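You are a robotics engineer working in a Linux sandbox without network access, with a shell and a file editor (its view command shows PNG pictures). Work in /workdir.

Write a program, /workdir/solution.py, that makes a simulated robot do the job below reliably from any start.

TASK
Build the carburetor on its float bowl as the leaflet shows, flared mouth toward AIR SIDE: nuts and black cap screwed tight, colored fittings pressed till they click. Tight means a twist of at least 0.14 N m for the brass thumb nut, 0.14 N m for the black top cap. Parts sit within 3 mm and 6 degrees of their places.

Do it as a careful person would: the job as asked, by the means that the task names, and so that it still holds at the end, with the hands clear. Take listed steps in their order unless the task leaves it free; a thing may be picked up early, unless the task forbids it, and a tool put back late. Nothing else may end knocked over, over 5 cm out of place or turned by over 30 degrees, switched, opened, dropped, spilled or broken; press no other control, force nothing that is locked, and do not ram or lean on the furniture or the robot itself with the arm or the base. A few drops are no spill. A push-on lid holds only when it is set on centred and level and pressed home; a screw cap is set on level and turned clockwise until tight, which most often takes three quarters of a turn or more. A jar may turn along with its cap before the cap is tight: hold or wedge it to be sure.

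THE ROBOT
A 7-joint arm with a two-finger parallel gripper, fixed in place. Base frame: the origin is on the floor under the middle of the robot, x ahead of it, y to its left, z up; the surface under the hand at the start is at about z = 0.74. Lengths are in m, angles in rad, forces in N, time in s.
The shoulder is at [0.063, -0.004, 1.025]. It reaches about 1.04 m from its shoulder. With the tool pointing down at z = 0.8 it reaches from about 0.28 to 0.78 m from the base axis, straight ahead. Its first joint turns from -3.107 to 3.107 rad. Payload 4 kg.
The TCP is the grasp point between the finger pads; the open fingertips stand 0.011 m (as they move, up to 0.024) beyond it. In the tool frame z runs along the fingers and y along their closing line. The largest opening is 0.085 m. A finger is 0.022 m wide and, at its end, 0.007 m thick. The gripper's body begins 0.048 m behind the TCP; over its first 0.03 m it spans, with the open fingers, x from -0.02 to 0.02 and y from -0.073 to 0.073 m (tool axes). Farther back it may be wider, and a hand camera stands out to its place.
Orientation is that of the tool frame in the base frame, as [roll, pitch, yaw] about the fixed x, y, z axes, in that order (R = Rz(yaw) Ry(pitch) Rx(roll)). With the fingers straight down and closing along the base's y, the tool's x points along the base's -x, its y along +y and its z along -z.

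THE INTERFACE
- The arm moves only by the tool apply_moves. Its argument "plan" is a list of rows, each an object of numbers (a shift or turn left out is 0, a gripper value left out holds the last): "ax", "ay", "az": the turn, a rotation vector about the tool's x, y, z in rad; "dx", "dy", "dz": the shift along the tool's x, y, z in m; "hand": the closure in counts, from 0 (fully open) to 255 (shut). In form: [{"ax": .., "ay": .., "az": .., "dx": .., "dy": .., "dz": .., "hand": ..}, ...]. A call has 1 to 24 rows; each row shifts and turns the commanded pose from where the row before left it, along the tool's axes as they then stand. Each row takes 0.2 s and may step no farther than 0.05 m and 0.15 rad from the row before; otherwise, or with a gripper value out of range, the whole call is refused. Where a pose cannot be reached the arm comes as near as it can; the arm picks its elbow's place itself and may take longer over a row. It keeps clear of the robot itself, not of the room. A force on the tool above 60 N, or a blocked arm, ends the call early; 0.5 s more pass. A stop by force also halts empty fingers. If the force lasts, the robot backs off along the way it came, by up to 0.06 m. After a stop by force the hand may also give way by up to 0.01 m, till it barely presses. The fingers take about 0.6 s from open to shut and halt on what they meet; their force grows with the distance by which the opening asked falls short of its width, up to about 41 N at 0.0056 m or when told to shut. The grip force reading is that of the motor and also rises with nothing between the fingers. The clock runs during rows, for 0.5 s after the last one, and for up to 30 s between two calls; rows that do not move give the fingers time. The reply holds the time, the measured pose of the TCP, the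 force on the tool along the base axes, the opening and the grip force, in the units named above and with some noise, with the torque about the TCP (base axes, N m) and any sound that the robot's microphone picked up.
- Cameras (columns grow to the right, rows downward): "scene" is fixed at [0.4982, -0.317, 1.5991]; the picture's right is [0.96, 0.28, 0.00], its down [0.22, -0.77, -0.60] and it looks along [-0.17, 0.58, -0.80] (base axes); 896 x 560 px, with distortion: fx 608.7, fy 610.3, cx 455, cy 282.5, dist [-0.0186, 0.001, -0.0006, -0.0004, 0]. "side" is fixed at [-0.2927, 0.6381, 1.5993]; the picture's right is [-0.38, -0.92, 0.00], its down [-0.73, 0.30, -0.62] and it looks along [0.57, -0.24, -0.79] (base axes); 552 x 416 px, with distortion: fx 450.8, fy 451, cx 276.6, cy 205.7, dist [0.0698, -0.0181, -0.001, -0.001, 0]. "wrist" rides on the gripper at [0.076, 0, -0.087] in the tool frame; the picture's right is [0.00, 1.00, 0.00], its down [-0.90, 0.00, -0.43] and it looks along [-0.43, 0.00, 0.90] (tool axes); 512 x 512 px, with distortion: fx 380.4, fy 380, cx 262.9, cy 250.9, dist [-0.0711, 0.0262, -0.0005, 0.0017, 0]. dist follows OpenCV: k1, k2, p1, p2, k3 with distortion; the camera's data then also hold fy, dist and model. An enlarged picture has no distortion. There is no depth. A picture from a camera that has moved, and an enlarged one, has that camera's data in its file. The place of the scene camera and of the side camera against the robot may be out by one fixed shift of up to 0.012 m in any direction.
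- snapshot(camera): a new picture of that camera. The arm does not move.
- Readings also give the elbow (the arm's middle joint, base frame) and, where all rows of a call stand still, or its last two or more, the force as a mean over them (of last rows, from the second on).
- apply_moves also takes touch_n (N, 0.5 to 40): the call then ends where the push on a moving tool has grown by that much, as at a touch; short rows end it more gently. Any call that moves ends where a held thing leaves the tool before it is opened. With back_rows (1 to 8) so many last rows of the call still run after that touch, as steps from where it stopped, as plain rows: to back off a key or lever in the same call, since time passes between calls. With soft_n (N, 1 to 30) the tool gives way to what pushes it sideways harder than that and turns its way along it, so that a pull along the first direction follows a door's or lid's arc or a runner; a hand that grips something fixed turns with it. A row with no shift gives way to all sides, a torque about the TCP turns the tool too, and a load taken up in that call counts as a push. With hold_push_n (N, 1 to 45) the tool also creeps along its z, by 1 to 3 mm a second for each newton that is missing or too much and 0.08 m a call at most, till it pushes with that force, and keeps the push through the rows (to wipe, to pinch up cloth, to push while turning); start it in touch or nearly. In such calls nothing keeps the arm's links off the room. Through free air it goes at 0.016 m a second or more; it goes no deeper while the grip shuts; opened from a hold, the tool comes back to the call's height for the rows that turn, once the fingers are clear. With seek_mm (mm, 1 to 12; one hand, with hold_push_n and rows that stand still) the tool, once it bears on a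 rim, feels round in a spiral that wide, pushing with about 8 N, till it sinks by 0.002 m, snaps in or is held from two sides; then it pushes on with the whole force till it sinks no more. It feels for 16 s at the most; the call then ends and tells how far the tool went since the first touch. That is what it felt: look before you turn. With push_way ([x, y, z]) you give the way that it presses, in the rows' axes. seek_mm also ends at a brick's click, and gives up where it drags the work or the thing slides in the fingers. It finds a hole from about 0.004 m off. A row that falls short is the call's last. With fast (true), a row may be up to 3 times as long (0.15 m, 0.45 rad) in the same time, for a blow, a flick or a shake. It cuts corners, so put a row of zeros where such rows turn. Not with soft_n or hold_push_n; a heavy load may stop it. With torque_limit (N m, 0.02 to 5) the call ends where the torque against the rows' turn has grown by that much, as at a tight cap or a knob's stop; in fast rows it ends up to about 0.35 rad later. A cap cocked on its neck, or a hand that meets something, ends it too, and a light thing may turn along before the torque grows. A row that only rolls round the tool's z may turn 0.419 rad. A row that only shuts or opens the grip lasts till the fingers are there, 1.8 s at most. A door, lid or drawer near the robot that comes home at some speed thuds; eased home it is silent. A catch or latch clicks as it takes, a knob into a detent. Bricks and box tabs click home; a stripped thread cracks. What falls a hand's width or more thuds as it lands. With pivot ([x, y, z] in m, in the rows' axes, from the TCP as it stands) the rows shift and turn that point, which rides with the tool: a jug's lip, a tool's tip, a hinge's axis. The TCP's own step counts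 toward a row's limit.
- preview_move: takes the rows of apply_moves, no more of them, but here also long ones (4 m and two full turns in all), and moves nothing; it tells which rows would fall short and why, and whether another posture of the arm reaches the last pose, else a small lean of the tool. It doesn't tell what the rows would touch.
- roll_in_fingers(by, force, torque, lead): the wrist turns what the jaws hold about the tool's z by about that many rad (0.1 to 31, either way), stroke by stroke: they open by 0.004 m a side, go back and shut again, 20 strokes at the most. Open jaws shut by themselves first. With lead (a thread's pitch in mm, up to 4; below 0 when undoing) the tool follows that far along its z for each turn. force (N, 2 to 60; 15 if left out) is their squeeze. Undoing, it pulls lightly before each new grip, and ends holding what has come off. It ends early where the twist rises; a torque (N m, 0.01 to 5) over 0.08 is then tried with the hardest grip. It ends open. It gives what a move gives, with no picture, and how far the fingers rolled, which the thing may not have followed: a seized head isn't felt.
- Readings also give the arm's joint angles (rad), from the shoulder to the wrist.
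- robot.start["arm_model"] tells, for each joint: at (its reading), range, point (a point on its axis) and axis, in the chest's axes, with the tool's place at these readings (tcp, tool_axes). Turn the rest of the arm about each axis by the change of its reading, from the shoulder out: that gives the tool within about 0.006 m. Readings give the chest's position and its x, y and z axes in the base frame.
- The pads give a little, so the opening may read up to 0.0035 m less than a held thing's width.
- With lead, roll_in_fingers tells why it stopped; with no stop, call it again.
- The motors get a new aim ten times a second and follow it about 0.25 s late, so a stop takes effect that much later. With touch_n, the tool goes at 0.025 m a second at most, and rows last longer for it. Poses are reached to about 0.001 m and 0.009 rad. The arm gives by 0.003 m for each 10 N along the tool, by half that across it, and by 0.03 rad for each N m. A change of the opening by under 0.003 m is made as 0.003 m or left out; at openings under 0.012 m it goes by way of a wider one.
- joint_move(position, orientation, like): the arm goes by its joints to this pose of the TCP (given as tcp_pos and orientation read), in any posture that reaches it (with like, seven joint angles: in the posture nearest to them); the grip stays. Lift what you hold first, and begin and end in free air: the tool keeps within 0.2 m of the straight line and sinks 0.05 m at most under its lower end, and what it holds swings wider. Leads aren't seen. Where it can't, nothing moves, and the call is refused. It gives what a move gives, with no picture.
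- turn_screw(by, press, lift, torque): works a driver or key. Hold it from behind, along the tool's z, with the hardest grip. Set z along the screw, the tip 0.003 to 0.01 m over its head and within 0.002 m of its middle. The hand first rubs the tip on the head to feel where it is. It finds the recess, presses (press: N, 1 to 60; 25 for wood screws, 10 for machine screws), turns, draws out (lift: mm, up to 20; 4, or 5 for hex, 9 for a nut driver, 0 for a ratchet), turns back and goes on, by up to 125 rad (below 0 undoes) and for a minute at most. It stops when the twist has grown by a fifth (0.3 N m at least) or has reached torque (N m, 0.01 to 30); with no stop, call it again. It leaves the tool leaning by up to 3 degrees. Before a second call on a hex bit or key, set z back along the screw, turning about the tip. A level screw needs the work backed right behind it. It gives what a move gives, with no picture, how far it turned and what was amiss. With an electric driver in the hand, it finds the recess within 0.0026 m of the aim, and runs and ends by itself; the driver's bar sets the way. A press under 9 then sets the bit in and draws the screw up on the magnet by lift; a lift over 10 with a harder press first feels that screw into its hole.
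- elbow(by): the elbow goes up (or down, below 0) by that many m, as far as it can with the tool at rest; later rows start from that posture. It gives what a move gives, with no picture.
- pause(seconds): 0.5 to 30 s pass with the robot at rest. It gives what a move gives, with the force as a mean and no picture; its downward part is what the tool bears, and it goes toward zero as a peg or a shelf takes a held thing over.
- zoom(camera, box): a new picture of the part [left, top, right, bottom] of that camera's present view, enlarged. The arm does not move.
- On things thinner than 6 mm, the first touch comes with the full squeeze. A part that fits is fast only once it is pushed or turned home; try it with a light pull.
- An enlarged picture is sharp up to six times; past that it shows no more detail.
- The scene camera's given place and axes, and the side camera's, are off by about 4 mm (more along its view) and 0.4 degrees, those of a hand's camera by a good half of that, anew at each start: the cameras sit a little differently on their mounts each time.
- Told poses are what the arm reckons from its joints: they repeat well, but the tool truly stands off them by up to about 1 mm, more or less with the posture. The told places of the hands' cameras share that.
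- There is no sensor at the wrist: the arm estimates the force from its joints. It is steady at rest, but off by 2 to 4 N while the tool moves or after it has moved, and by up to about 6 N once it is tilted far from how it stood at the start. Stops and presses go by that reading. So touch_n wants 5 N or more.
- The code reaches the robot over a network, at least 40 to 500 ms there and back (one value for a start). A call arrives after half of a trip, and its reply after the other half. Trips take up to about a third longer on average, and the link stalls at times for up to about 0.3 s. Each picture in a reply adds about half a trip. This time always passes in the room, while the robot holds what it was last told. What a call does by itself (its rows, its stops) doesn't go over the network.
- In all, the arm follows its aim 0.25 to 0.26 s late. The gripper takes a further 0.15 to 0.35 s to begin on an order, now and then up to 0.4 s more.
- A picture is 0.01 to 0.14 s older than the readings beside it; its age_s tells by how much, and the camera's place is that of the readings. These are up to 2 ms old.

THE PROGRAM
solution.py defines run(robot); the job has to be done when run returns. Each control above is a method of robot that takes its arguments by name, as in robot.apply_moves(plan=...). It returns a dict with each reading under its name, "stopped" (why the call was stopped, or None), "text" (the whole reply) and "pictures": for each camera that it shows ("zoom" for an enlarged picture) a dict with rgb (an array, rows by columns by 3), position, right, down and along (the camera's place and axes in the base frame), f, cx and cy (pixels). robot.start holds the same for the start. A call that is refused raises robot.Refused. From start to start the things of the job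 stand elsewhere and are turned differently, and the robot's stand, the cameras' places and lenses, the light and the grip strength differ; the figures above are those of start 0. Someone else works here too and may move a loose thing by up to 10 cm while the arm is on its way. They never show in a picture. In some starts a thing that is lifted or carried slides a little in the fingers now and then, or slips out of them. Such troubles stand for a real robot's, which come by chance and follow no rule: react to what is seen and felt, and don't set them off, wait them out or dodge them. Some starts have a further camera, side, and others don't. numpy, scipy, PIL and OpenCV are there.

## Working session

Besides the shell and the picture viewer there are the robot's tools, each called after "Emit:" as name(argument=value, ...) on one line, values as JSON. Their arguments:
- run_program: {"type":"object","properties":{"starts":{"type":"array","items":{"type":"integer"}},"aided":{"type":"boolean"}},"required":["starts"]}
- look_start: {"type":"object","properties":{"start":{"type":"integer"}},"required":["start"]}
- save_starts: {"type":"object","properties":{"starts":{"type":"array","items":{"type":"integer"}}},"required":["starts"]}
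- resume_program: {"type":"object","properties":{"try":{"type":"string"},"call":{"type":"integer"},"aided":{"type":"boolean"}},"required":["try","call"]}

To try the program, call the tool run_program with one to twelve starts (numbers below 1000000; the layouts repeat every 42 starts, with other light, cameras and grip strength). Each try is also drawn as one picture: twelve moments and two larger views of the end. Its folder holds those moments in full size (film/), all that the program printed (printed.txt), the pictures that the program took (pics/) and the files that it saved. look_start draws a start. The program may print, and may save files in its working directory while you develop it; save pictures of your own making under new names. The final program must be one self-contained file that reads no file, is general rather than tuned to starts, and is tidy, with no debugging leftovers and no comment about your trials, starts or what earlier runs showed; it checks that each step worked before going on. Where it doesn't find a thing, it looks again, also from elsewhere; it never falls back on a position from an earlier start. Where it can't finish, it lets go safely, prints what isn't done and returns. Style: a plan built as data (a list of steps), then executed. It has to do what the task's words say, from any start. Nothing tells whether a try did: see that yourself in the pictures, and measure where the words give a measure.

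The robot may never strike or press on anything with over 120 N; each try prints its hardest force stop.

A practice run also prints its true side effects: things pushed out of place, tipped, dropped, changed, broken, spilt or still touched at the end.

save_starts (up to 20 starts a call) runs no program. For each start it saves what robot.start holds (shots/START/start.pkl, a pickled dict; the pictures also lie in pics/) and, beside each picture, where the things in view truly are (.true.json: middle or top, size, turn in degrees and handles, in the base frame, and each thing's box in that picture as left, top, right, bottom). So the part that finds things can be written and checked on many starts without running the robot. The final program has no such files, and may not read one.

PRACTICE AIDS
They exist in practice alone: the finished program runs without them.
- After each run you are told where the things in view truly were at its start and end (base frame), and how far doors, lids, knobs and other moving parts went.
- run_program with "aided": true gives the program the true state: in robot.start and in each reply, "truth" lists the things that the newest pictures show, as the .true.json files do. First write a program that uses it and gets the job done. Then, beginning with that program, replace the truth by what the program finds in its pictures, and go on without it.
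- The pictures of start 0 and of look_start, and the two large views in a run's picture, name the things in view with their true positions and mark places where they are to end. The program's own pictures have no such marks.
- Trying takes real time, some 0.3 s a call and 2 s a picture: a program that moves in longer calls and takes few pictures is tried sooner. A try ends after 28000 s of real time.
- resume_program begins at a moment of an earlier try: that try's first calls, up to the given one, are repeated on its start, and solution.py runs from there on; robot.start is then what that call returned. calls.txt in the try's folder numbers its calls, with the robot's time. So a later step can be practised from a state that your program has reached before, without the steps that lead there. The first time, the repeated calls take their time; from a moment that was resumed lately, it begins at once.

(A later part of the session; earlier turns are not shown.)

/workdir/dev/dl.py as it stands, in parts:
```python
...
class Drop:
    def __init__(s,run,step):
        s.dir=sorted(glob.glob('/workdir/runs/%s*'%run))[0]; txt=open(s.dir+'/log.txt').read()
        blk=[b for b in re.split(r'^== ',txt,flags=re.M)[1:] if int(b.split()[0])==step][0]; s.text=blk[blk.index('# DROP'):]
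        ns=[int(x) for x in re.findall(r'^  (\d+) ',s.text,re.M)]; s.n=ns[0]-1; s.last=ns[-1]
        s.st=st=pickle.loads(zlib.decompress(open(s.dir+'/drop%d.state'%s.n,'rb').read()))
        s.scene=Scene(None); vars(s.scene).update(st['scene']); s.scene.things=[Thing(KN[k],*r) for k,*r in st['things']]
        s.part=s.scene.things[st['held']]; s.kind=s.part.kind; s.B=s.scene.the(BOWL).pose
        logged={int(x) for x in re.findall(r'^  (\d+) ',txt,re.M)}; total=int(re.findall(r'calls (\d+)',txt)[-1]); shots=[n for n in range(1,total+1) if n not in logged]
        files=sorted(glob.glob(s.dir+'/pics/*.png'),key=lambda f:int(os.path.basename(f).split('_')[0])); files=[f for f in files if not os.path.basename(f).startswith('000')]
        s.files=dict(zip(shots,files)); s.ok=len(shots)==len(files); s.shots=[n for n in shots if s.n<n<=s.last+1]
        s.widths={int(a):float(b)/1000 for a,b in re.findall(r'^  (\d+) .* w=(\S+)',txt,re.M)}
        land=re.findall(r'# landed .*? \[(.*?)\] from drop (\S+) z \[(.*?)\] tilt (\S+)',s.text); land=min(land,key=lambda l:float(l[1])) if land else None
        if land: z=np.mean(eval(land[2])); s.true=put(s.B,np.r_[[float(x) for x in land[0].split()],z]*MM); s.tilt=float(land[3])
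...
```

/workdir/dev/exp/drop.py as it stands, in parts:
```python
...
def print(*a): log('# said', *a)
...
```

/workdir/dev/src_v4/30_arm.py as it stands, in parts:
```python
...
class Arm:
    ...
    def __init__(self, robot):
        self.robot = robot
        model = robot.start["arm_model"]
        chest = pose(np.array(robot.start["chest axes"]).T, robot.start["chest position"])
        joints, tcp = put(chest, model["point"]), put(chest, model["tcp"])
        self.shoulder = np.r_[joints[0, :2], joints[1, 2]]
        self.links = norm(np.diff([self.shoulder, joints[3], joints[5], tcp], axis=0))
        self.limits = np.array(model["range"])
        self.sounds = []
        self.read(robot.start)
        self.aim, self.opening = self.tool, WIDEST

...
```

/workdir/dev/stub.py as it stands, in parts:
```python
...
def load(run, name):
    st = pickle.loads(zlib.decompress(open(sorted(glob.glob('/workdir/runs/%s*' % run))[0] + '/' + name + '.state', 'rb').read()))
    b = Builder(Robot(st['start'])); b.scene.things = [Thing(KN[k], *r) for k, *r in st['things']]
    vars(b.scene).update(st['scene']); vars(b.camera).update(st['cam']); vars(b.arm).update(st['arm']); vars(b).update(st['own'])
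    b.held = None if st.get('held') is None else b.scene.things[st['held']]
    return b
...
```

Emit:
run_program(starts=[208,209,210,211,212,213,214,215,216,217,218,219])

```text
start 208: the program ran to its end; ended at 1807 s after 974 calls; force stops 0; side effects: none; picture: runs/062_start208/film.png
truly, at the start (base frame, m): black float middle [0.32, 0.443, 0.752], turned -162.0 degrees; black float middle [0.468, 0.293, 0.752], turned -58.0 degrees; green bowl gasket middle [0.141, 0.608, 0.755], turned -45.0 degrees; carburetor body middle [0.326, 0.632, 0.779], turned -16.0 degrees; throttle slide middle [0.546, 0.339, 0.769], turned -101.0 degrees; brass jet needle middle [0.623, 0.368, 0.778], turned -45.0 degrees; slide spring middle [0.426, 0.438, 0.752], turned 20.0 degrees; brass thumb nut middle [0.159, 0.728, 0.751], turned -155.0 degrees; brass thumb nut middle [0.199, 0.845, 0.751], turned 26.0 degrees; black top cap middle [0.691, 0.182, 0.758], turned -19.0 degrees; red cable boot middle [0.363, 0.303, 0.748], turned -143.0 degrees; blue choke plunger middle [0.369, 0.37, 0.748], turned -148.0 degrees; yellow vent cap middle [0.707, 0.283, 0.773], turned -45.0 degrees; white fuel inlet middle [0.749, 0.241, 0.779], turned -45.0 degrees
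truly, at the end (base frame, m): black float middle [0.517, 0.474, 0.776], turned 134.0 degrees; green bowl gasket middle [0.506, 0.485, 0.793], turned -45.0 degrees; carburetor body middle [0.504, 0.484, 0.834], turned -45.0 degrees; slide spring middle [0.506, 0.485, 0.872], turned 6.0 degrees; brass thumb nut middle [0.551, 0.439, 0.815], turned -156.0 degrees; brass thumb nut middle [0.46, 0.53, 0.815], turned 115.0 degrees; black top cap middle [0.505, 0.485, 0.882], turned 164.0 degrees; red cable boot middle [0.505, 0.485, 0.903], turned 152.0 degrees; blue choke plunger middle [0.531, 0.511, 0.859], turned -95.0 degrees; yellow vent cap middle [0.478, 0.458, 0.859], turned -45.0 degrees; white fuel inlet middle [0.511, 0.451, 0.848], turned -45.0 degrees
Done: first float on its pin
Done: second float on its pin
Done: gasket over the studs
Done: body over the studs
Done: first thumb nut
second thumb nut: the thumb nut is no longer at its place
Done: second thumb nut
Done: white inlet in the side boss
Done: blue choke in the rear boss
Done: yellow vent in the front boss
Done: slide in the tower
Done: needle in the slide
Done: spring in the slide
Done: black cap on the tower
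Done: red boot on the cap

start 209: the program ran to its end; ended at 1690 s after 973 calls; force stops 0; side effects: none; picture: runs/062_start209/film.png
truly, at the start (base frame, m): black float middle [0.464, 0.191, 0.752], turned 37.0 degrees; black float middle [0.271, 0.345, 0.752], turned 177.0 degrees; green bowl gasket middle [0.177, 0.502, 0.755], turned -45.0 degrees; carburetor body middle [0.396, 0.541, 0.779], turned -39.0 degrees; throttle slide middle [0.553, 0.111, 0.769], turned -13.0 degrees; brass jet needle middle [0.659, 0.262, 0.778], turned -45.0 degrees; slide spring middle [0.604, 0.253, 0.752], turned 0.0 degrees; brass thumb nut middle [0.306, 0.508, 0.751], turned 128.0 degrees; brass thumb nut middle [0.195, 0.653, 0.751], turned 123.0 degrees; black top cap middle [0.733, 0.267, 0.758], turned 177.0 degrees; red cable boot middle [0.339, 0.242, 0.748], turned -19.0 degrees; blue choke plunger middle [0.441, 0.242, 0.748], turned -143.0 degrees; yellow vent cap middle [0.742, 0.177, 0.773], turned -45.0 degrees; white fuel inlet middle [0.785, 0.134, 0.779], turned -45.0 degrees
truly, at the end (base frame, m): black float middle [0.529, 0.39, 0.776], turned 135.0 degrees; black float middle [0.552, 0.366, 0.776], turned 136.0 degrees; green bowl gasket middle [0.541, 0.379, 0.793], turned 135.0 degrees; carburetor body middle [0.54, 0.377, 0.834], turned -45.0 degrees; throttle slide middle [0.541, 0.378, 0.836], turned 15.0 degrees; brass jet needle middle [0.541, 0.378, 0.838], turned 1.0 degrees; slide spring middle [0.542, 0.379, 0.872], turned 13.0 degrees; brass thumb nut middle [0.496, 0.424, 0.815], turned -87.0 degrees; brass thumb nut middle [0.586, 0.333, 0.815], turned -88.0 degrees; black top cap middle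 [0.541, 0.379, 0.882], turned -10.0 degrees; red cable boot middle [0.541, 0.379, 0.903], turned 141.0 degrees; blue choke plunger middle [0.567, 0.404, 0.859], turned -66.0 degrees; yellow vent cap middle [0.514, 0.352, 0.859], turned -61.0 degrees; white fuel inlet middle [0.547, 0.345, 0.848], turned 29.0 degrees
Done: first float on its pin
Done: second float on its pin
Done: gasket over the studs
Done: body over the studs
Done: first thumb nut
Done: second thumb nut
Done: white inlet in the side boss
Done: blue choke in the rear boss
Done: yellow vent in the front boss
Done: slide in the tower
Done: needle in the slide
Done: spring in the slide
Done: black cap on the tower
Done: red boot on the cap

start 210: the program ran to its end; ended at 2062 s after 1090 calls; force stops 0; side effects: none; picture: runs/062_start210/film.png
truly, at the start (base frame, m): black float middle [0.199, 0.536, 0.752], turned -26.0 degrees; black float middle [0.05, 0.708, 0.752], turned -46.0 degrees; green bowl gasket middle [0.071, 0.537, 0.755], turned -45.0 degrees; carburetor body middle [0.216, 0.371, 0.779], turned -81.0 degrees; throttle slide middle [0.566, 0.161, 0.769], turned 58.0 degrees; brass jet needle middle [0.553, 0.298, 0.778], turned -45.0 degrees; slide spring middle [0.381, 0.256, 0.752], turned 115.0 degrees; brass thumb nut middle [0.269, 0.567, 0.751], turned 107.0 degrees; brass thumb nut middle [0.182, 0.668, 0.751], turned -107.0 degrees; black top cap middle [0.617, 0.038, 0.758], turned -176.0 degrees; red cable boot middle [0.482, 0.135, 0.748], turned -155.0 degrees; blue choke plunger middle [0.341, 0.217, 0.748], turned -100.0 degrees; yellow vent cap middle [0.636, 0.212, 0.773], turned -45.0 degrees; white fuel inlet middle [0.679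, 0.17, 0.779], turned -45.0 degrees
truly, at the end (base frame, m): black float middle [0.446, 0.402, 0.776], turned -47.0 degrees; black float middle [0.424, 0.425, 0.776], turned -45.0 degrees; green bowl gasket middle [0.436, 0.413, 0.793], turned -45.0 degrees; carburetor body middle [0.433, 0.412, 0.834], turned -45.0 degrees; throttle slide middle [0.435, 0.413, 0.836], turned 73.0 degrees; brass jet needle middle [0.435, 0.413, 0.838], turned -36.0 degrees; slide spring middle [0.435, 0.413, 0.872], turned 116.0 degrees; brass thumb nut middle [0.48, 0.368, 0.815], turned -89.0 degrees; brass thumb nut middle [0.39, 0.459, 0.815], turned -60.0 degrees; black top cap middle [0.435, 0.414, 0.882], turned 19.0 degrees; red cable boot middle [0.435, 0.414, 0.903], turned -69.0 degrees; blue choke plunger middle [0.46, 0.439, 0.859], turned -85.0 degrees; yellow vent cap middle [0.408, 0.387, 0.859], turned -51.0 degrees; white fuel inlet middle [0.44, 0.38, 0.848], turned 30.0 degrees
Done: first float on its pin
Done: second float on its pin
Done: gasket over the studs
Done: body over the studs
Done: first thumb nut
Done: second thumb nut
Done: white inlet in the side boss
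Done: blue choke in the rear boss
Done: yellow vent in the front boss
slide in the tower: the throttle slide is no longer at its place
Done: slide in the tower
Done: needle in the slide
Done: spring in the slide
Done: black cap on the tower
Done: red boot on the cap

start 211: the program ran to its end; ended at 2323 s after 1061 calls; force stops 0; side effects: none; picture: runs/062_start211/film.png
truly, at the start (base frame, m): black float middle [0.403, 0.534, 0.752], turned 122.0 degrees; black float middle [0.379, 0.111, 0.752], turned -113.0 degrees; green bowl gasket middle [0.144, 0.462, 0.755], turned -43.0 degrees; carburetor body middle [0.285, 0.379, 0.779], turned 57.0 degrees; throttle slide middle [0.495, 0.029, 0.769], turned 47.0 degrees; brass jet needle middle [0.623, 0.227, 0.778], turned -45.0 degrees; slide spring middle [0.415, 0.354, 0.752], turned -129.0 degrees; brass thumb nut middle [0.258, 0.241, 0.751], turned -161.0 degrees; brass thumb nut middle [0.352, 0.484, 0.751], turned -21.0 degrees; black top cap middle [0.395, 0.246, 0.758], turned -68.0 degrees; red cable boot middle [0.468, 0.114, 0.748], turned -150.0 degrees; blue choke plunger middle [0.633, 0.34, 0.748], turned 76.0 degrees; yellow vent cap middle [0.707, 0.142, 0.773], turned -45.0 degrees; white fuel inlet middle [0.75, 0.099, 0.779], turned -45.0 degrees
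truly, at the end (base frame, m): black float middle [0.494, 0.355, 0.776], turned 135.0 degrees; black float middle [0.517, 0.331, 0.776], turned -45.0 degrees; green bowl gasket middle [0.506, 0.343, 0.793], turned 135.0 degrees; carburetor body middle [0.504, 0.342, 0.834], turned -45.0 degrees; throttle slide middle [0.505, 0.343, 0.836], turned 92.0 degrees; brass jet needle middle [0.506, 0.344, 0.838], turned 46.0 degrees; slide spring middle [0.505, 0.343, 0.872], turned -114.0 degrees; brass thumb nut middle [0.46, 0.388, 0.815], turned 88.0 degrees; brass thumb nut middle [0.551, 0.298, 0.815], turned -85.0 degrees; black top cap middle [0.506, 0.343, 0.882], turned 105.0 degrees; red cable boot middle [0.506, 0.343, 0.903], turned -48.0 degrees; blue choke plunger middle [0.531, 0.368, 0.859], turned -2.0 degrees; yellow vent cap middle [0.479, 0.316, 0.859], turned -31.0 degrees; white fuel inlet middle [0.512, 0.309, 0.848], turned 60.0 degrees
Done: first float on its pin
Done: second float on its pin
Done: gasket over the studs
Done: body over the studs
Done: first thumb nut
Done: second thumb nut
Done: white inlet in the side boss
Done: blue choke in the rear boss
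Done: yellow vent in the front boss
Done: slide in the tower
Done: needle in the slide
Done: spring in the slide
Done: black cap on the tower
Done: red boot on the cap

start 212: the program ran to its end; ended at 2066 s after 1247 calls; force stops 0; side effects: none; picture: runs/062_start212/film.png
truly, at the start (base frame, m): black float middle [0.255, 0.58, 0.752], turned -64.0 degrees; black float middle [-0.049, 0.537, 0.752], turned 90.0 degrees; green bowl gasket middle [0.034, 0.576, 0.755], turned -40.0 degrees; carburetor body middle [0.343, 0.276, 0.779], turned -169.0 degrees; throttle slide middle [0.637, 0.314, 0.769], turned -27.0 degrees; brass jet needle middle [0.517, 0.333, 0.778], turned -45.0 degrees; slide spring middle [0.765, 0.163, 0.752], turned -107.0 degrees; brass thumb nut middle [0.316, 0.434, 0.751], turned 79.0 degrees; brass thumb nut middle [0.329, 0.566, 0.751], turned -121.0 degrees; black top cap middle [0.499, 0.127, 0.758], turned -31.0 degrees; red cable boot middle [0.478, 0.576, 0.748], turned -150.0 degrees; blue choke plunger middle [0.484, 0.247, 0.748], turned -11.0 degrees; yellow vent cap middle [0.601, 0.248, 0.773], turned -45.0 degrees; white fuel inlet middle [0.643, 0.205, 0.779], turned -45.0 degrees
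truly, at the end (base frame, m): black float middle [0.41, 0.438, 0.776], turned -43.0 degrees; black float middle [0.387, 0.46, 0.776], turned -46.0 degrees; green bowl gasket middle [0.399, 0.449, 0.793], turned -45.0 degrees; carburetor body middle [0.398, 0.448, 0.834], turned -45.0 degrees; throttle slide middle [0.4, 0.45, 0.836], turned 67.0 degrees; brass jet needle middle [0.4, 0.45, 0.838], turned 31.0 degrees; slide spring middle [0.4, 0.449, 0.872], turned -64.0 degrees; brass thumb nut middle [0.445, 0.404, 0.815], turned -104.0 degrees; brass thumb nut middle [0.354, 0.494, 0.815], turned -78.0 degrees; black top cap middle [0.399, 0.45, 0.882], turned 104.0 degrees; red cable boot middle [0.399, 0.45, 0.903], turned -169.0 degrees; blue choke plunger middle [0.425, 0.475, 0.859], turned -100.0 degrees; yellow vent cap middle [0.372, 0.423, 0.859], turned -15.0 degrees; white fuel inlet middle [0.405, 0.416, 0.848], turned 31.0 degrees
Done: first float on its pin
Done: second float on its pin
Done: gasket over the studs
Done: body over the studs
Done: first thumb nut
Done: second thumb nut
Done: white inlet in the side boss
Done: blue choke in the rear boss
Done: yellow vent in the front boss
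Done: slide in the tower
Done: needle in the slide
Done: spring in the slide
Done: black cap on the tower
Done: red boot on the cap

start 213: the program ran to its end; ended at 2148 s after 1059 calls; force stops 0; side effects: none; picture: runs/062_start213/film.png
truly, at the start (base frame, m): black float middle [0.511, 0.31, 0.752], turned 14.0 degrees; black float middle [0.283, 0.446, 0.752], turned -1.0 degrees; green bowl gasket middle [0.141, 0.608, 0.755], turned -45.0 degrees; carburetor body middle [0.413, 0.589, 0.779], turned 90.0 degrees; throttle slide middle [0.505, 0.162, 0.769], turned 14.0 degrees; brass jet needle middle [0.623, 0.368, 0.778], turned -45.0 degrees; slide spring middle [0.535, 0.228, 0.752], turned 21.0 degrees; brass thumb nut middle [0.353, 0.47, 0.751], turned -141.0 degrees; brass thumb nut middle [0.261, 0.69, 0.751], turned 52.0 degrees; black top cap middle [0.412, 0.316, 0.758], turned -10.0 degrees; red cable boot middle [0.466, 0.276, 0.748], turned -69.0 degrees; blue choke plunger middle [0.815, 0.203, 0.748], turned -155.0 degrees; yellow vent cap middle [0.707, 0.283, 0.773], turned -45.0 degrees; white fuel inlet middle [0.749, 0.241, 0.779], turned -45.0 degrees
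truly, at the end (base frame, m): black float middle [0.494, 0.495, 0.776], turned -46.0 degrees; black float middle [0.516, 0.473, 0.776], turned -45.0 degrees; green bowl gasket middle [0.506, 0.485, 0.793], turned -45.0 degrees; carburetor body middle [0.504, 0.484, 0.834], turned -45.0 degrees; throttle slide middle [0.505, 0.485, 0.836], turned 57.0 degrees; brass jet needle middle [0.505, 0.486, 0.838], turned 15.0 degrees; slide spring middle [0.506, 0.485, 0.872], turned 34.0 degrees; brass thumb nut middle [0.551, 0.439, 0.815], turned -53.0 degrees; brass thumb nut middle [0.46, 0.53, 0.815], turned 90.0 degrees; black top cap middle [0.506, 0.485, 0.882], turned 143.0 degrees; red cable boot middle [0.506, 0.485, 0.903], turned -58.0 degrees; blue choke plunger middle [0.531, 0.51, 0.859], turned 60.0 degrees; yellow vent cap middle [0.479, 0.458, 0.859], turned 0.0 degrees; white fuel inlet middle [0.511, 0.451, 0.848], turned 28.0 degrees
Done: first float on its pin
Done: second float on its pin
Done: gasket over the studs
Done: body over the studs
Done: first thumb nut
Done: second thumb nut
Done: white inlet in the side boss
Done: blue choke in the rear boss
Done: yellow vent in the front boss
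Done: slide in the tower
Done: needle in the slide
Done: spring in the slide
Done: black cap on the tower
Done: red boot on the cap

start 214: the program ran to its end; ended at 2010 s after 1032 calls; force stops 0; side effects: none; picture: runs/062_start214/film.png
truly, at the start (base frame, m): black float middle [0.41, 0.265, 0.752], turned 121.0 degrees; black float middle [0.084, 0.661, 0.752], turned 119.0 degrees; green bowl gasket middle [0.106, 0.502, 0.755], turned -45.0 degrees; carburetor body middle [0.29, 0.398, 0.779], turned 114.0 degrees; throttle slide middle [0.477, 0.24, 0.769], turned 73.0 degrees; brass jet needle middle [0.588, 0.262, 0.778], turned -45.0 degrees; slide spring middle [0.326, 0.228, 0.752], turned 92.0 degrees; brass thumb nut middle [0.287, 0.65, 0.751], turned 24.0 degrees; brass thumb nut middle [0.471, 0.494, 0.751], turned -60.0 degrees; black top cap middle [0.769, 0.182, 0.758], turned -29.0 degrees; red cable boot middle [0.585, 0.301, 0.748], turned -70.0 degrees; blue choke plunger middle [0.623, 0.066, 0.748], turned -101.0 degrees; yellow vent cap middle [0.672, 0.177, 0.773], turned -45.0 degrees; white fuel inlet middle [0.714, 0.134, 0.779], turned -45.0 degrees
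truly, at the end (base frame, m): black float middle [0.482, 0.366, 0.776], turned 136.0 degrees; black float middle [0.458, 0.39, 0.776], turned 135.0 degrees; green bowl gasket middle [0.47, 0.379, 0.793], turned 135.0 degrees; carburetor body middle [0.469, 0.377, 0.834], turned -45.0 degrees; throttle slide middle [0.47, 0.378, 0.836], turned 85.0 degrees; brass jet needle middle [0.47, 0.378, 0.838], turned 8.0 degrees; slide spring middle [0.471, 0.379, 0.872], turned 93.0 degrees; brass thumb nut middle [0.425, 0.424, 0.815], turned -81.0 degrees; brass thumb nut middle [0.515, 0.333, 0.815], turned -66.0 degrees; black top cap middle [0.471, 0.379, 0.882], turned 154.0 degrees; red cable boot middle [0.471, 0.379, 0.903], turned -52.0 degrees; blue choke plunger middle [0.496, 0.404, 0.859], turned -70.0 degrees; yellow vent cap middle [0.444, 0.352, 0.859], turned -15.0 degrees; white fuel inlet middle [0.477, 0.345, 0.848], turned 30.0 degrees
first float on its pin: the float is no longer at its place
Done: first float on its pin
Done: second float on its pin
Done: gasket over the studs
Done: body over the studs
Done: first thumb nut
Done: second thumb nut
Done: white inlet in the side boss
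Done: blue choke in the rear boss
Done: yellow vent in the front boss
Done: slide in the tower
Done: needle in the slide
Done: spring in the slide
Done: black cap on the tower
Done: red boot on the cap

start 215: the program ran to its end; ended at 1492 s after 777 calls; force stops 0; side effects: none; picture: runs/062_start215/film.png
truly, at the start (base frame, m): black float middle [0.46, -0.085, 0.752], turned -82.0 degrees; black float middle [0.334, -0.007, 0.752], turned -139.0 degrees; green bowl gasket middle [0.38, 0.33, 0.755], turned -90.0 degrees; carburetor body middle [0.483, 0.119, 0.779], turned -169.0 degrees; throttle slide middle [0.362, -0.225, 0.769], turned 15.0 degrees; brass jet needle middle [0.551, -0.181, 0.778], turned -90.0 degrees; slide spring middle [0.44, -0.392, 0.752], turned -54.0 degrees; brass thumb nut middle [0.441, -0.007, 0.751], turned 156.0 degrees; brass thumb nut middle [0.345, 0.154, 0.751], turned -126.0 degrees; black top cap middle [0.525, -0.477, 0.758], turned 64.0 degrees; red cable boot middle [0.486, -0.139, 0.748], turned 55.0 degrees; blue choke plunger middle [0.623, -0.163, 0.748], turned 175.0 degrees; yellow vent cap middle [0.55, -0.3, 0.773], turned -90.0 degrees; white fuel inlet middle [0.55, -0.36, 0.779], turned -90.0 degrees
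truly, at the end (base frame, m): black float middle [0.55, 0.002, 0.776], turned -90.0 degrees; black float middle [0.55, -0.032, 0.776], turned -91.0 degrees; green bowl gasket middle [0.55, -0.015, 0.793], turned 90.0 degrees; carburetor body middle [0.548, -0.015, 0.834], turned -90.0 degrees; throttle slide middle [0.362, -0.225, 0.769], turned 15.0 degrees; brass jet needle middle [0.551, -0.181, 0.778], turned -90.0 degrees; slide spring middle [0.44, -0.392, 0.752], turned -54.0 degrees; brass thumb nut middle [0.55, -0.079, 0.815], turned -163.0 degrees; brass thumb nut middle [0.55, 0.049, 0.815], turned -98.0 degrees; black top cap middle [0.525, -0.477, 0.758], turned 64.0 degrees; red cable boot middle [0.486, -0.139, 0.748], turned 55.0 degrees; blue choke plunger middle [0.388, 0.332, 0.758], turned -168.0 degrees; yellow vent cap middle [0.55, -0.3, 0.773], turned -90.0 degrees; white fuel inlet middle [0.53, -0.043, 0.848], turned 0.0 degrees
Done: first float on its pin
Done: second float on its pin
Done: gasket over the studs
Done: body over the studs
first thumb nut: the thumb nut is no longer at its place
Done: first thumb nut
Done: second thumb nut
Done: white inlet in the side boss
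blue choke in the rear boss: the blue choke plunger slipped out of the fingers
Stopped: the blue choke plunger was not found. Not done: blue choke in the rear boss; yellow vent in the front boss; slide in the tower; needle in the slide; spring in the slide; black cap on the tower; red boot on the cap.

start 216: the program ran to its end; ended at 1805 s after 1024 calls; force stops 0; side effects: none; picture: runs/062_start216/film.png
truly, at the start (base frame, m): black float middle [0.482, 0.316, 0.752], turned 70.0 degrees; black float middle [0.311, 0.411, 0.752], turned -81.0 degrees; green bowl gasket middle [0.176, 0.505, 0.755], turned -46.0 degrees; carburetor body middle [0.351, 0.564, 0.779], turned 174.0 degrees; throttle slide middle [0.558, -0.004, 0.769], turned 153.0 degrees; brass jet needle middle [0.659, 0.262, 0.778], turned -45.0 degrees; slide spring middle [0.59, 0.139, 0.752], turned 57.0 degrees; brass thumb nut middle [0.241, 0.378, 0.751], turned 48.0 degrees; brass thumb nut middle [0.234, 0.697, 0.751], turned 82.0 degrees; black top cap middle [0.653, 0.368, 0.758], turned -171.0 degrees; red cable boot middle [0.448, 0.158, 0.748], turned 103.0 degrees; blue choke plunger middle [0.405, 0.324, 0.748], turned -134.0 degrees; yellow vent cap middle [0.742, 0.177, 0.773], turned -45.0 degrees; white fuel inlet middle [0.785, 0.135, 0.779], turned -45.0 degrees
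truly, at the end (base frame, m): black float middle [0.53, 0.389, 0.776], turned 133.0 degrees; black float middle [0.553, 0.367, 0.776], turned -46.0 degrees; green bowl gasket middle [0.541, 0.379, 0.793], turned 135.0 degrees; carburetor body middle [0.539, 0.378, 0.834], turned -45.0 degrees; throttle slide middle [0.541, 0.379, 0.836], turned -163.0 degrees; brass jet needle middle [0.541, 0.379, 0.838], turned 36.0 degrees; slide spring middle [0.541, 0.38, 0.872], turned 87.0 degrees; brass thumb nut middle [0.586, 0.333, 0.815], turned -97.0 degrees; brass thumb nut middle [0.496, 0.424, 0.815], turned -74.0 degrees; black top cap middle [0.541, 0.379, 0.882], turned -72.0 degrees; red cable boot middle [0.541, 0.379, 0.903], turned -66.0 degrees; blue choke plunger middle [0.566, 0.404, 0.859], turned -110.0 degrees; yellow vent cap middle [0.514, 0.352, 0.859], turned -31.0 degrees; white fuel inlet middle [0.546, 0.345, 0.848], turned 89.0 degrees
Done: first float on its pin
Done: second float on its pin
Done: gasket over the studs
Done: body over the studs
Done: first thumb nut
Done: second thumb nut
Done: white inlet in the side boss
Done: blue choke in the rear boss
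Done: yellow vent in the front boss
Done: slide in the tower
Done: needle in the slide
Done: spring in the slide
Done: black cap on the tower
Done: red boot on the cap

start 217: the program ran to its end; ended at 1672 s after 944 calls; force stops 0; side effects: none; picture: runs/062_start217/film.png
truly, at the start (base frame, m): black float middle [0.184, 0.317, 0.752], turned 160.0 degrees; black float middle [0.194, 0.705, 0.752], turned -73.0 degrees; green bowl gasket middle [0.072, 0.536, 0.755], turned -40.0 degrees; carburetor body middle [0.271, 0.549, 0.779], turned -113.0 degrees; throttle slide middle [0.746, 0.226, 0.769], turned -58.0 degrees; brass jet needle middle [0.553, 0.298, 0.778], turned -45.0 degrees; slide spring middle [0.27, 0.26, 0.752], turned -165.0 degrees; brass thumb nut middle [0.274, 0.742, 0.751], turned 37.0 degrees; brass thumb nut middle [0.086, 0.424, 0.751], turned -147.0 degrees; black top cap middle [0.337, 0.301, 0.758], turned -102.0 degrees; red cable boot middle [0.675, 0.208, 0.748], turned 140.0 degrees; blue choke plunger middle [0.455, 0.099, 0.748], turned -144.0 degrees; yellow vent cap middle [0.636, 0.212, 0.773], turned -45.0 degrees; white fuel inlet middle [0.679, 0.17, 0.779], turned -45.0 degrees; tip-up leaflet middle [0.761, 0.4, 0.873], turned 135.0 degrees
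truly, at the end (base frame, m): black float middle [0.446, 0.402, 0.776], turned 134.0 degrees; black float middle [0.423, 0.425, 0.776], turned -44.0 degrees; green bowl gasket middle [0.435, 0.413, 0.793], turned -45.0 degrees; carburetor body middle [0.433, 0.412, 0.834], turned -45.0 degrees; throttle slide middle [0.434, 0.413, 0.836], turned -33.0 degrees; brass jet needle middle [0.434, 0.413, 0.838], turned -35.0 degrees; slide spring middle [0.435, 0.414, 0.872], turned -167.0 degrees; brass thumb nut middle [0.39, 0.459, 0.815], turned -81.0 degrees; brass thumb nut middle [0.48, 0.368, 0.815], turned -84.0 degrees; black top cap middle [0.435, 0.413, 0.882], turned 66.0 degrees; red cable boot middle [0.435, 0.413, 0.903], turned -56.0 degrees; blue choke plunger middle [0.46, 0.439, 0.859], turned -111.0 degrees; yellow vent cap middle [0.408, 0.386, 0.859], turned -59.0 degrees; white fuel inlet middle [0.441, 0.379, 0.848], turned 30.0 degrees
Done: first float on its pin
Done: second float on its pin
Done: gasket over the studs
Done: body over the studs
Done: first thumb nut
Done: second thumb nut
Done: white inlet in the side boss
Done: blue choke in the rear boss
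Done: yellow vent in the front boss
Done: slide in the tower
Done: needle in the slide
Done: spring in the slide
Done: black cap on the tower
Done: red boot on the cap

start 218: the program ran to its end; ended at 1878 s after 1036 calls; force stops 0; side effects: none; picture: runs/062_start218/film.png
truly, at the start (base frame, m): black float middle [0.001, 0.57, 0.752], turned 73.0 degrees; black float middle [0.268, 0.372, 0.752], turned 125.0 degrees; green bowl gasket middle [0.106, 0.573, 0.755], turned -45.0 degrees; carburetor body middle [0.366, 0.58, 0.779], turned -43.0 degrees; throttle slide middle [0.448, 0.347, 0.769], turned -137.0 degrees; brass jet needle middle [0.588, 0.333, 0.778], turned -45.0 degrees; slide spring middle [0.491, 0.095, 0.752], turned 33.0 degrees; brass thumb nut middle [0.266, 0.455, 0.751], turned 127.0 degrees; brass thumb nut middle [-0.028, 0.625, 0.751], turned -39.0 degrees; black top cap middle [0.515, 0.155, 0.758], turned -58.0 degrees; red cable boot middle [0.528, 0.302, 0.748], turned 165.0 degrees; blue choke plunger middle [0.381, 0.207, 0.748], turned 143.0 degrees; yellow vent cap middle [0.672, 0.248, 0.773], turned -45.0 degrees; white fuel inlet middle [0.714, 0.205, 0.779], turned -45.0 degrees; tip-up leaflet middle [0.796, 0.436, 0.873], turned 135.0 degrees
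truly, at the end (base frame, m): black float middle [0.458, 0.461, 0.776], turned -45.0 degrees; black float middle [0.482, 0.437, 0.776], turned 134.0 degrees; green bowl gasket middle [0.471, 0.449, 0.793], turned -45.0 degrees; carburetor body middle [0.468, 0.448, 0.834], turned -45.0 degrees; throttle slide middle [0.47, 0.45, 0.836], turned -140.0 degrees; brass jet needle middle [0.47, 0.449, 0.838], turned -42.0 degrees; slide spring middle [0.47, 0.45, 0.872], turned 60.0 degrees; brass thumb nut middle [0.515, 0.404, 0.815], turned -76.0 degrees; brass thumb nut middle [0.425, 0.494, 0.815], turned -65.0 degrees; black top cap middle [0.47, 0.449, 0.882], turned 90.0 degrees; red cable boot middle [0.47, 0.449, 0.903], turned -59.0 degrees; blue choke plunger middle [0.495, 0.475, 0.859], turned -10.0 degrees; yellow vent cap middle [0.443, 0.423, 0.859], turned -15.0 degrees; white fuel inlet middle [0.475, 0.415, 0.848], turned 28.0 degrees
Done: first float on its pin
Done: second float on its pin
Done: gasket over the studs
Done: body over the studs
Done: first thumb nut
Done: second thumb nut
Done: white inlet in the side boss
Done: blue choke in the rear boss
Done: yellow vent in the front boss
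Done: slide in the tower
Done: needle in the slide
Done: spring in the slide
Done: black cap on the tower
Done: red boot on the cap

start 219: the program ran to its end; ended at 1633 s after 938 calls; force stops 0; side effects: none; picture: runs/062_start219/film.png
truly, at the start (base frame, m): black float middle [0.457, 0.273, 0.752], turned 68.0 degrees; black float middle [0.336, 0.381, 0.752], turned 151.0 degrees; green bowl gasket middle [0.035, 0.573, 0.755], turned -45.0 degrees; carburetor body middle [0.213, 0.572, 0.779], turned 38.0 degrees; throttle slide middle [0.736, 0.175, 0.769], turned -70.0 degrees; brass jet needle middle [0.517, 0.333, 0.778], turned -45.0 degrees; slide spring middle [0.537, 0.379, 0.752], turned 142.0 degrees; brass thumb nut middle [0.174, 0.436, 0.751], turned 115.0 degrees; brass thumb nut middle [0.199, 0.696, 0.751], turned 111.0 degrees; black top cap middle [0.483, 0.108, 0.758], turned -67.0 degrees; red cable boot middle [0.238, 0.261, 0.748], turned 140.0 degrees; blue choke plunger middle [0.458, 0.175, 0.748], turned -85.0 degrees; yellow vent cap middle [0.601, 0.247, 0.773], turned -45.0 degrees; white fuel inlet middle [0.643, 0.205, 0.779], turned -45.0 degrees
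truly, at the end (base frame, m): black float middle [0.388, 0.46, 0.776], turned 135.0 degrees; black float middle [0.41, 0.438, 0.776], turned 135.0 degrees; green bowl gasket middle [0.4, 0.449, 0.793], turned -45.0 degrees; carburetor body middle [0.398, 0.448, 0.834], turned -45.0 degrees; throttle slide middle [0.4, 0.45, 0.836], turned -22.0 degrees; brass jet needle middle [0.4, 0.45, 0.838], turned 33.0 degrees; slide spring middle [0.4, 0.449, 0.872], turned 159.0 degrees; brass thumb nut middle [0.445, 0.404, 0.815], turned -78.0 degrees; brass thumb nut middle [0.354, 0.494, 0.815], turned -93.0 degrees; black top cap middle [0.4, 0.449, 0.882], turned 121.0 degrees; red cable boot middle [0.4, 0.449, 0.903], turned -54.0 degrees; blue choke plunger middle [0.425, 0.475, 0.859], turned -66.0 degrees; yellow vent cap middle [0.373, 0.423, 0.859], turned -30.0 degrees; white fuel inlet middle [0.405, 0.416, 0.848], turned 45.0 degrees
Done: first float on its pin
Done: second float on its pin
Done: gasket over the studs
Done: body over the studs
Done: first thumb nut
Done: second thumb nut
Done: white inlet in the side boss
Done: blue choke in the rear boss
Done: yellow vent in the front boss
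Done: slide in the tower
Done: needle in the slide
Done: spring in the slide
Done: black cap on the tower
Done: red boot on the cap
```

```bash
cd /workdir; sed -n '/^== 7/,$p' runs/062_start215/log.txt | cut -c1-190 | grep -v "joint {}" | head -70; cat > dev/at.py <<'EOF'
"at.py RUNDIR x y z out [from] [n] [radius]: crops of the program's pictures round a point"
import sys, glob, json, numpy as np, cv2
run, P, dst = sys.argv[1], np.array(sys.argv[2:5], float), sys.argv[5]
first, n, rad = int(sys.argv[6]), int(sys.argv[7]), float(sys.argv[8]); out = []
for f in sorted(glob.glob(run + '/pics/*.png'), key=lambda f: int(f.split('/')[-1].split('_')[0])):
    if int(f.split('/')[-1].split('_')[0]) < first or 'zoom' not in f: continue
    j = json.load(open(f[:-4] + '.json')); d = P - j['position']
    u, v, w = d @ j['right'], d @ j['down'], d @ j['along']
    im = cv2.imread(f); px, py = j['f'] * u / w + j['cx'], j['f'] * v / w + j['cy']
    if 0 < w and .03 * im.shape[1] < px < .97 * im.shape[1] and .03 * im.shape[0] < py < .97 * im.shape[0]:
        r = int(j['f'] * rad / w); c = cv2.getRectSubPix(im, (2 * r, 2 * r), (px, py)); c = cv2.resize(c, (260, 260), interpolation=cv2.INTER_AREA)
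        cv2.putText(c, f.split('/')[-1][:4] + ' %.2f' % w, (3, 14), 0, .5, (0, 255, 255), 1); out.append(c)
print(len(out)); out = out[:n]
out += [0 * out[0]] * (-len(out) % 5)
cv2.imwrite(dst, np.vstack([np.hstack(out[k:k + 5]) for k in range(0, len(out), 5)]))
EOF
python3 dev/at.py runs/062_start215 0.388 0.332 0.758 dev/a.png 700 10 0.06
```

```text
== 7 blue choke in the rear boss call 694 cpu 98 wall 1986
# examine blue choke plunger [(0.84, 0.96, -0.0), (0.84, 0.96, -0.0), (0.15, 0.4, -1.0), (0.05, 0.36, -0.0), (0.05, 0.37, -0.0)] 0.84 0.96
# grasp (0, 90, 12.5, 4, 0) 0
  702 apply {'n': 1, 'hand': 174} z=97.0 F=[-1.   0.5 -0.6] tz=0.020 w=26.7 g=0  
# confirm 0.98 [-0.4  0.  -0. ]
  705 apply {'n': 2} z=66.2 F=[0.2 0.  1.7] tz=0.070 w=26.7 g=0  
  706 apply {'touch_n': 6, 'n': 13} z=28.0 F=[-0.5  0.5 -0.8] tz=0.010 w=26.7 g=0  
# confirm 0.95 [ 0.2 -0.2 -0. ]
# off [0.3 0.5 0. ]
  708 apply {'n': 1, 'hand': 231} z=28.0 F=[-0.5  0.8 -0.4] tz=0.010 w=15.5 g=29  
  709 apply {'n': 2} z=37.9 F=[ 0.2  0.9 -3. ] tz=0.030 w=15.5 g=28  
  710 apply {'n': 6} z=73.5 F=[-0.6  0.5 -1.8] tz=0.010 w=15.5 g=28  
# hold 0.94 [ 0.1  0.1  0.1  0.  -0.4 -0.1]
# trouble the blue choke plunger slipped out of the fingers
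  714 apply {'n': 5} z=232.8 F=[ 0.2  1.1 -3.2] tz=-0.090 w=8.1 g=0  
  715 apply {'n': 1, 'hand': 0} z=232.5 F=[ 0.1  1.  -3.1] tz=-0.160 w=85.3 g=0  
  774 apply {'n': 5} z=429.6 F=[ 0.2  0.9 -1.3] tz=0.040 w=85.3 g=0  
cpu 112 calls 775 wall 2144 {'apply_moves': array([ 484., 1125.,    0.]), 'joint_move': array([144., 491.,   0.]), 'snapshot': array([38., 44., 38.]), 'zoom': array([109., 114., 109.])}
2
```

View /workdir/dev/a.png

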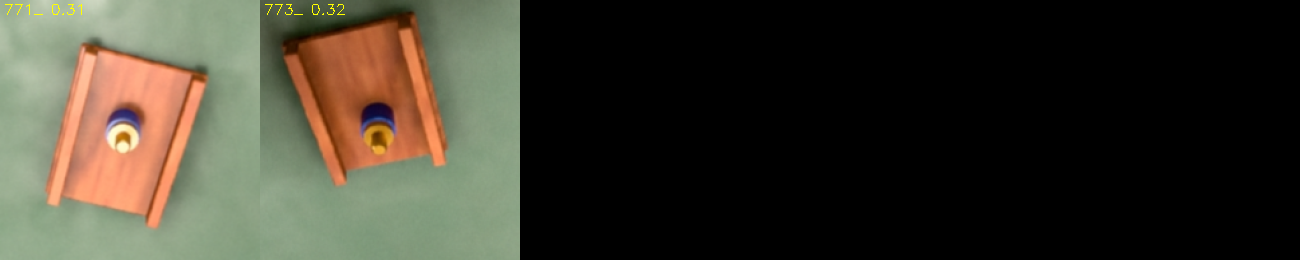

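```bash
cd /workdir && sed -n '/^== 7/,$p' runs/062_start215/log.txt | cut -c1-170 | sed -n 14,26p; sed -n '/^== 7/,$p' runs/062_start215/log.txt | grep -c examine; sed -n '/^== 7/,$p' runs/062_start215/log.txt | tail -6 | cut -c1-150; sed -n 708,716p runs/062_start215/calls.txt; sed -n '/^class Scene/,/^class Space/p' dev/src/*scene*.py
```

```text
# confirm 0.95 [ 0.2 -0.2 -0. ]
# off [0.3 0.5 0. ]
  708 apply {'n': 1, 'hand': 231} z=28.0 F=[-0.5  0.8 -0.4] tz=0.010 w=15.5 g=29  
  709 apply {'n': 2} z=37.9 F=[ 0.2  0.9 -3. ] tz=0.030 w=15.5 g=28  
  710 apply {'n': 6} z=73.5 F=[-0.6  0.5 -1.8] tz=0.010 w=15.5 g=28  
# hold 0.94 [ 0.1  0.1  0.1  0.  -0.4 -0.1]
  712 joint {} z=188.1 F=[ 0.4 -0.2 -1.7] tz=0.070 w=15.5 g=27  
  713 joint {} z=188.9 F=[ 1.  -1.4 -0.7] tz=0.170 w=8.1 g=0 the held thing left the tool {'heard': 'thud'}
# trouble the blue choke plunger slipped out of the fingers
  714 apply {'n': 5} z=232.8 F=[ 0.2  1.1 -3.2] tz=-0.090 w=8.1 g=0  
  715 apply {'n': 1, 'hand': 0} z=232.5 F=[ 0.1  1.  -3.1] tz=-0.160 w=85.3 g=0  
  716 joint {} z=214.1 F=[-0.6  0.1  0.1] tz=-0.090 w=85.3 g=0  
  718 joint {} z=197.4 F=[ 0.1  1.6 -1.4] tz=-0.030 w=85.3 g=0  
1
  768 joint {} z=404.4 F=[ 0.7  1.3 -1.8] tz=-0.120 w=85.3 g=0  
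  770 joint {} z=390.4 F=[-0.1  1.2 -1.6] tz=0.150 w=85.3 g=0  
  772 joint {} z=389.9 F=[ 1.5  2.9 -1.3] tz=-0.160 w=85.3 g=0  
  774 apply {'n': 5} z=429.6 F=[ 0.2  0.9 -1.3] tz=0.040 w=85.3 g=0  
  775 joint {} z=329.1 F=[ 0.2  0.9 -0.4] tz=0.060 w=85.3 g=0  
cpu 112 calls 775 wall 2144 {'apply_moves': array([ 484., 1125.,    0.]), 'joint_move': array([144., 491.,   0.]), 'snapshot': array([38., 44., 38.]),
708 1392.2 s apply_moves
709 1393.3 s apply_moves
710 1395.2 s apply_moves
711 1395.4 s zoom
712 1397.5 s joint_move
713 1401.3 s joint_move
714 1403.1 s apply_moves
715 1405.2 s apply_moves
716 1407.3 s joint_move
class Scene:
    """The table, which lies at or near the given point, the things known on it, and points on whatever else stands there."""

    def __init__(self, near):
        self.near, self.table, self.things = near, 0.74, []
        self.top, self.clutter = np.zeros((0, 3)), np.zeros((0, 3))

    def the(self, kind):
        return next((thing for thing in self.things if thing.kind is kind), None)

    def others(self, thing):
        return [other for other in self.things if other is not thing]

    def loose_at(self, thing):
        """The loose things that this one may have been taken for."""
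        return [other for other in self.things if other.loose and norm((other.middle - thing.middle)[:2]) < 12 * MM
                and (other.kind is GASKET) == (thing.kind is GASKET)]

    def enter(self, thing):
        """Add a thing, in place of any loose one that was thought to be there."""
        self.things = [other for other in self.things if other not in self.loose_at(thing)] + [thing]

    @contextmanager
    def supposing(self, thing):
        things = self.things
        self.enter(thing)
        try:
            yield
        finally:
            self.things = things

    def hole(self, number):
        rack = self.the(RACK)
        return put(rack.pose, np.array([RACK_HOLES[number], 0, RACK_TOP]) * MM)

    def on_table(self, points, margin=0.0):
        planes = ConvexHull(self.top[:, :2]).equations
        return (points[..., :2] @ planes[:, :2].T + planes[:, 2]).max(-1) < -margin

    def find_table(self, views):
        """Take the nearest green patch of the table's level for its top; gives the top's tone in these views."""
        cells = grid(np.arange(-1.2, 1.2, 0.02), np.arange(-1.2, 1.2, 0.02), [self.table])
        tints = np.array([[view.sample(view.tint[..., k] * (view.blind == 0), view.pixels(cells)) for view in views]
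                          for k in range(3)])
        red, blue, light = tints
        green = (red < -0.04) & (-0.55 < blue) & (blue < 0) & (light > 3.8)
        patches = ndimage.label(ndimage.binary_opening(green.any(0).reshape(120, 120)))[0].ravel()
        if not patches.any():
            raise Trouble("no table is in sight")
        nearness = np.exp(-(norm((cells - self.near)[:, :2]) / 0.3) ** 2)
        top = patches == 1 + np.bincount(patches, nearness)[1:].argmax()
        self.top = np.unique(np.vstack([self.top, cells[top]]), axis=0)
        return np.median(tints[:, green & top], axis=1)

    def seeds(self, view, kind, others):
        """Pixels amid blobs of the kind's colour that lie on the table, the likeliest first."""
        known = explained(view, others)
        mask = view.colours[kind.colour] & ~known
        if kind is STAND:
            places = grid(*[np.arange(-FARTHEST, FARTHEST, 0.12)] * 2, [self.table + kind.shape.middle[2]])
            found = view.pixels(places[self.on_table(places, -0.05)])
            return found[view.sample(cv2.blur(mask.astype(np.float32), (15, 15)), found) > 0.5]
        pixel = view.depth(view.ground(view.size / 2, self.table)) / view.focal
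        own = 1 + kind.shape.colours.index(kind.colour)
        sample = view.patch(view.ground(view.size / 2, self.table), kind.shape.reach * 1.5, 64)
        area = (sample.draw(kind.shape, shift(view.ground(view.size / 2, self.table)) @ kind.rests[0]) == own).mean()
        area *= (3 * kind.shape.reach / pixel) ** 2
        near, wide = (2 * int(n * kind.shape.reach / pixel) + 1 for n in (0.75, 1.5))
        ground = cv2.blur((view.colours["table"] | known & (view.blind == 0)).astype(np.float32), (wide + 8, wide + 8))
        blobs, seeds = ndimage.label(mask & ~view.colours["table"])[0], []
        apart = (blobs > 0) & (np.bincount(blobs.ravel())[blobs] < near ** 2 * 2)
        for layer in (apart, mask):
            amount = cv2.GaussianBlur(cv2.blur(layer.astype(np.float32), (near, near)), (0, 0), near / 6) * near ** 2
            peaks = (amount == cv2.dilate(amount, np.ones((near, near)))) & (amount > 0.08 * area) & (ground > 0.3)
            found = np.argwhere(peaks)[np.argsort(-np.minimum(amount[peaks] / area, 0.5) - ground[peaks]), ::-1]
            places = view.ground(found, self.table + kind.shape.middle[2])
            found = found[self.on_table(places, -0.02) & (norm(places[:, :2]) < FARTHEST)][:6]
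            seeds += [pixel for pixel in found if all(norm(pixel - other) > near / 4 for other in seeds)]
        return seeds

    def poses_at(self, view, pixel, kind):
        """The rests that a thing can have with its middle at this pixel, and whether it is free to shift there."""
        poses = []
        for support in (0, CRADLE_TOP * MM) if kind is GASKET else (0,):
            for rest in kind.rests:
                middle = view.ground(pixel, self.table + support + put(rest, kind.shape.middle)[2])
                if support or not any(fixed.kind in (BOWL, RACK, CRADLE) and fixed.covers(middle) for fixed in self.things):
                    poses.append(shift((*middle[:2], self.table + support)) @ rest)
        for number in range(len(RACK_HOLES)) if kind.peg and self.the(RACK) else ():
            T = shift(self.hole(number) - kind.peg * MM * Z)
            head = put(T, kind.shape.middle * 1.4)
            if norm(view.ground(pixel, head[2]) - head) < 20 * MM:
                poses.append(T)
        return poses

    def match_at(self, view, pixel, kind, others):
        """The best pose for each way to rest at this pixel, as things with their scores."""
        shape, found = kind.shape, []
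        for T in self.poses_at(view, pixel, kind):
            play = 4 * MM + (0 if kind.peg and T[2, 2] > 0.99 else 0.5 * shape.reach)
            rounds = [np.arange(0, 180 if kind.sides == 2 else 360, 15), (-10, -5, 0, 5, 10), (-3, 0, 3)]
            for angles in [(0,)] if kind.sides == 0 and abs(T[2, 2]) > 0.99 else rounds:
                outline = Outline(view, kind, put(T, shape.middle), play, others)
                score, T = max((outline.settle(swung(T, shape, angle * DEG)) for angle in angles), key=lambda pair: pair[0])
                play = max(0.4 * play, 3 * MM)
            found.append(Thing(kind, T, score))
        return found

    def spot(self, kind, views, others):
        """Likely places of a thing of this kind, the best first."""
        found, tried = [], []
        seeds = [(view, pixel) for view in views for pixel in self.seeds(view, kind, others)]
        for view, pixel in sorted(seeds, key=lambda seed: norm(seed[1] - seed[0].size * (0.5, 0.4))):
            place = view.ground(pixel, self.table + kind.shape.middle[2])
            if sum(norm(place - earlier) < 0.6 * kind.shape.reach for earlier in tried) < 2:
                tried.append(place)
                found += [thing for thing in self.match_at(view, pixel, kind, others) if thing.score > 0.25]
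        found = sorted(found, key=lambda thing: -thing.score)[:20]
        for thing in found:
            thing.score = self.likeness(thing, views, others)
        return sorted(found, key=lambda thing: -thing.score)

    def likeness(self, thing, views, others):
        """How well the views that show its place agree with a thing (0 to 1)."""
        total, weights = 0, 0.1
        for view in views:
            if view.depth(thing.middle) > 0.05 and (abs(view.pixels(thing.middle) / view.size - 0.5) < 0.5).all():
                score, sight, _ = Outline(view, thing.kind, thing.middle, 3 * MM, others).match(thing.pose)
                total, weights = total + sight ** 2 * score, weights + sight ** 2
        return total / weights

    def find_stand(self, views, steady):
        """A leaflet stand whose edges show in the steady views and which covers no bare table, or None."""
        found = []
        for guess in self.spot(STAND, views, self.things)[:6:2]:
            for aside, angle in ((0, 0), (80, 0), (-80, 0), (0, 15), (0, -15)):
                T, met = fit(STAND.shape, guess.pose @ shift(aside * MM * X) @ turned(Z, angle * DEG), steady,
                             (30, 30, 0, 0, 0, 5), reaches=(30, 30, 20, 20, 10, 10, 5, 3, 2))
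                bare = np.concatenate([view.colours["no paper"][(view.draw(STAND.shape, T) > 0) & (view.blind == 0)]
                                       for view in steady])
                found.append(Thing(STAND, T, met - 10 * bare.sum() / (len(bare) + 1), False))
        return max((stand for stand in found if stand.score > 0.45), key=lambda stand: stand.score, default=None)

    def carve(self, views):
        """Keep as clutter the space over the table that no view shows to be free."""
        cell = 10 * MM
        low, high = self.top.min(0), self.top.max(0)
        axes = np.arange(low[0], high[0], cell), np.arange(low[1], high[1], cell), self.table + np.arange(cell / 2, 0.34, cell)
        points = grid(*axes)
        left = np.flatnonzero(np.repeat(self.on_table(points[::len(axes[2])], 0.02), len(axes[2])))
        for view, doubt in views:
            free = view.colours["table"] & (view.blind == 0)
            for thing in self.things:
                free |= grown(view.draw(thing.kind.shape, thing.pose), doubt * view.focal / max(view.depth(thing.middle), 0.2))
            free = cv2.morphologyEx(free.astype(np.uint8), cv2.MORPH_CLOSE, np.ones((2, 2))) & (view.blind == 0)
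            room = view.sample(cv2.distanceTransform(free, cv2.DIST_L2, 3), view.pixels(points[left]))
            left = left[room * view.depth(points[left]) / view.focal < doubt]
        solid = np.zeros([len(axis) for axis in axes], bool)
        solid.flat[left] = True
        solid = np.logical_and.accumulate(solid, axis=2)
        self.clutter = points[(solid & ~ndimage.binary_erosion(solid)).ravel()]
```

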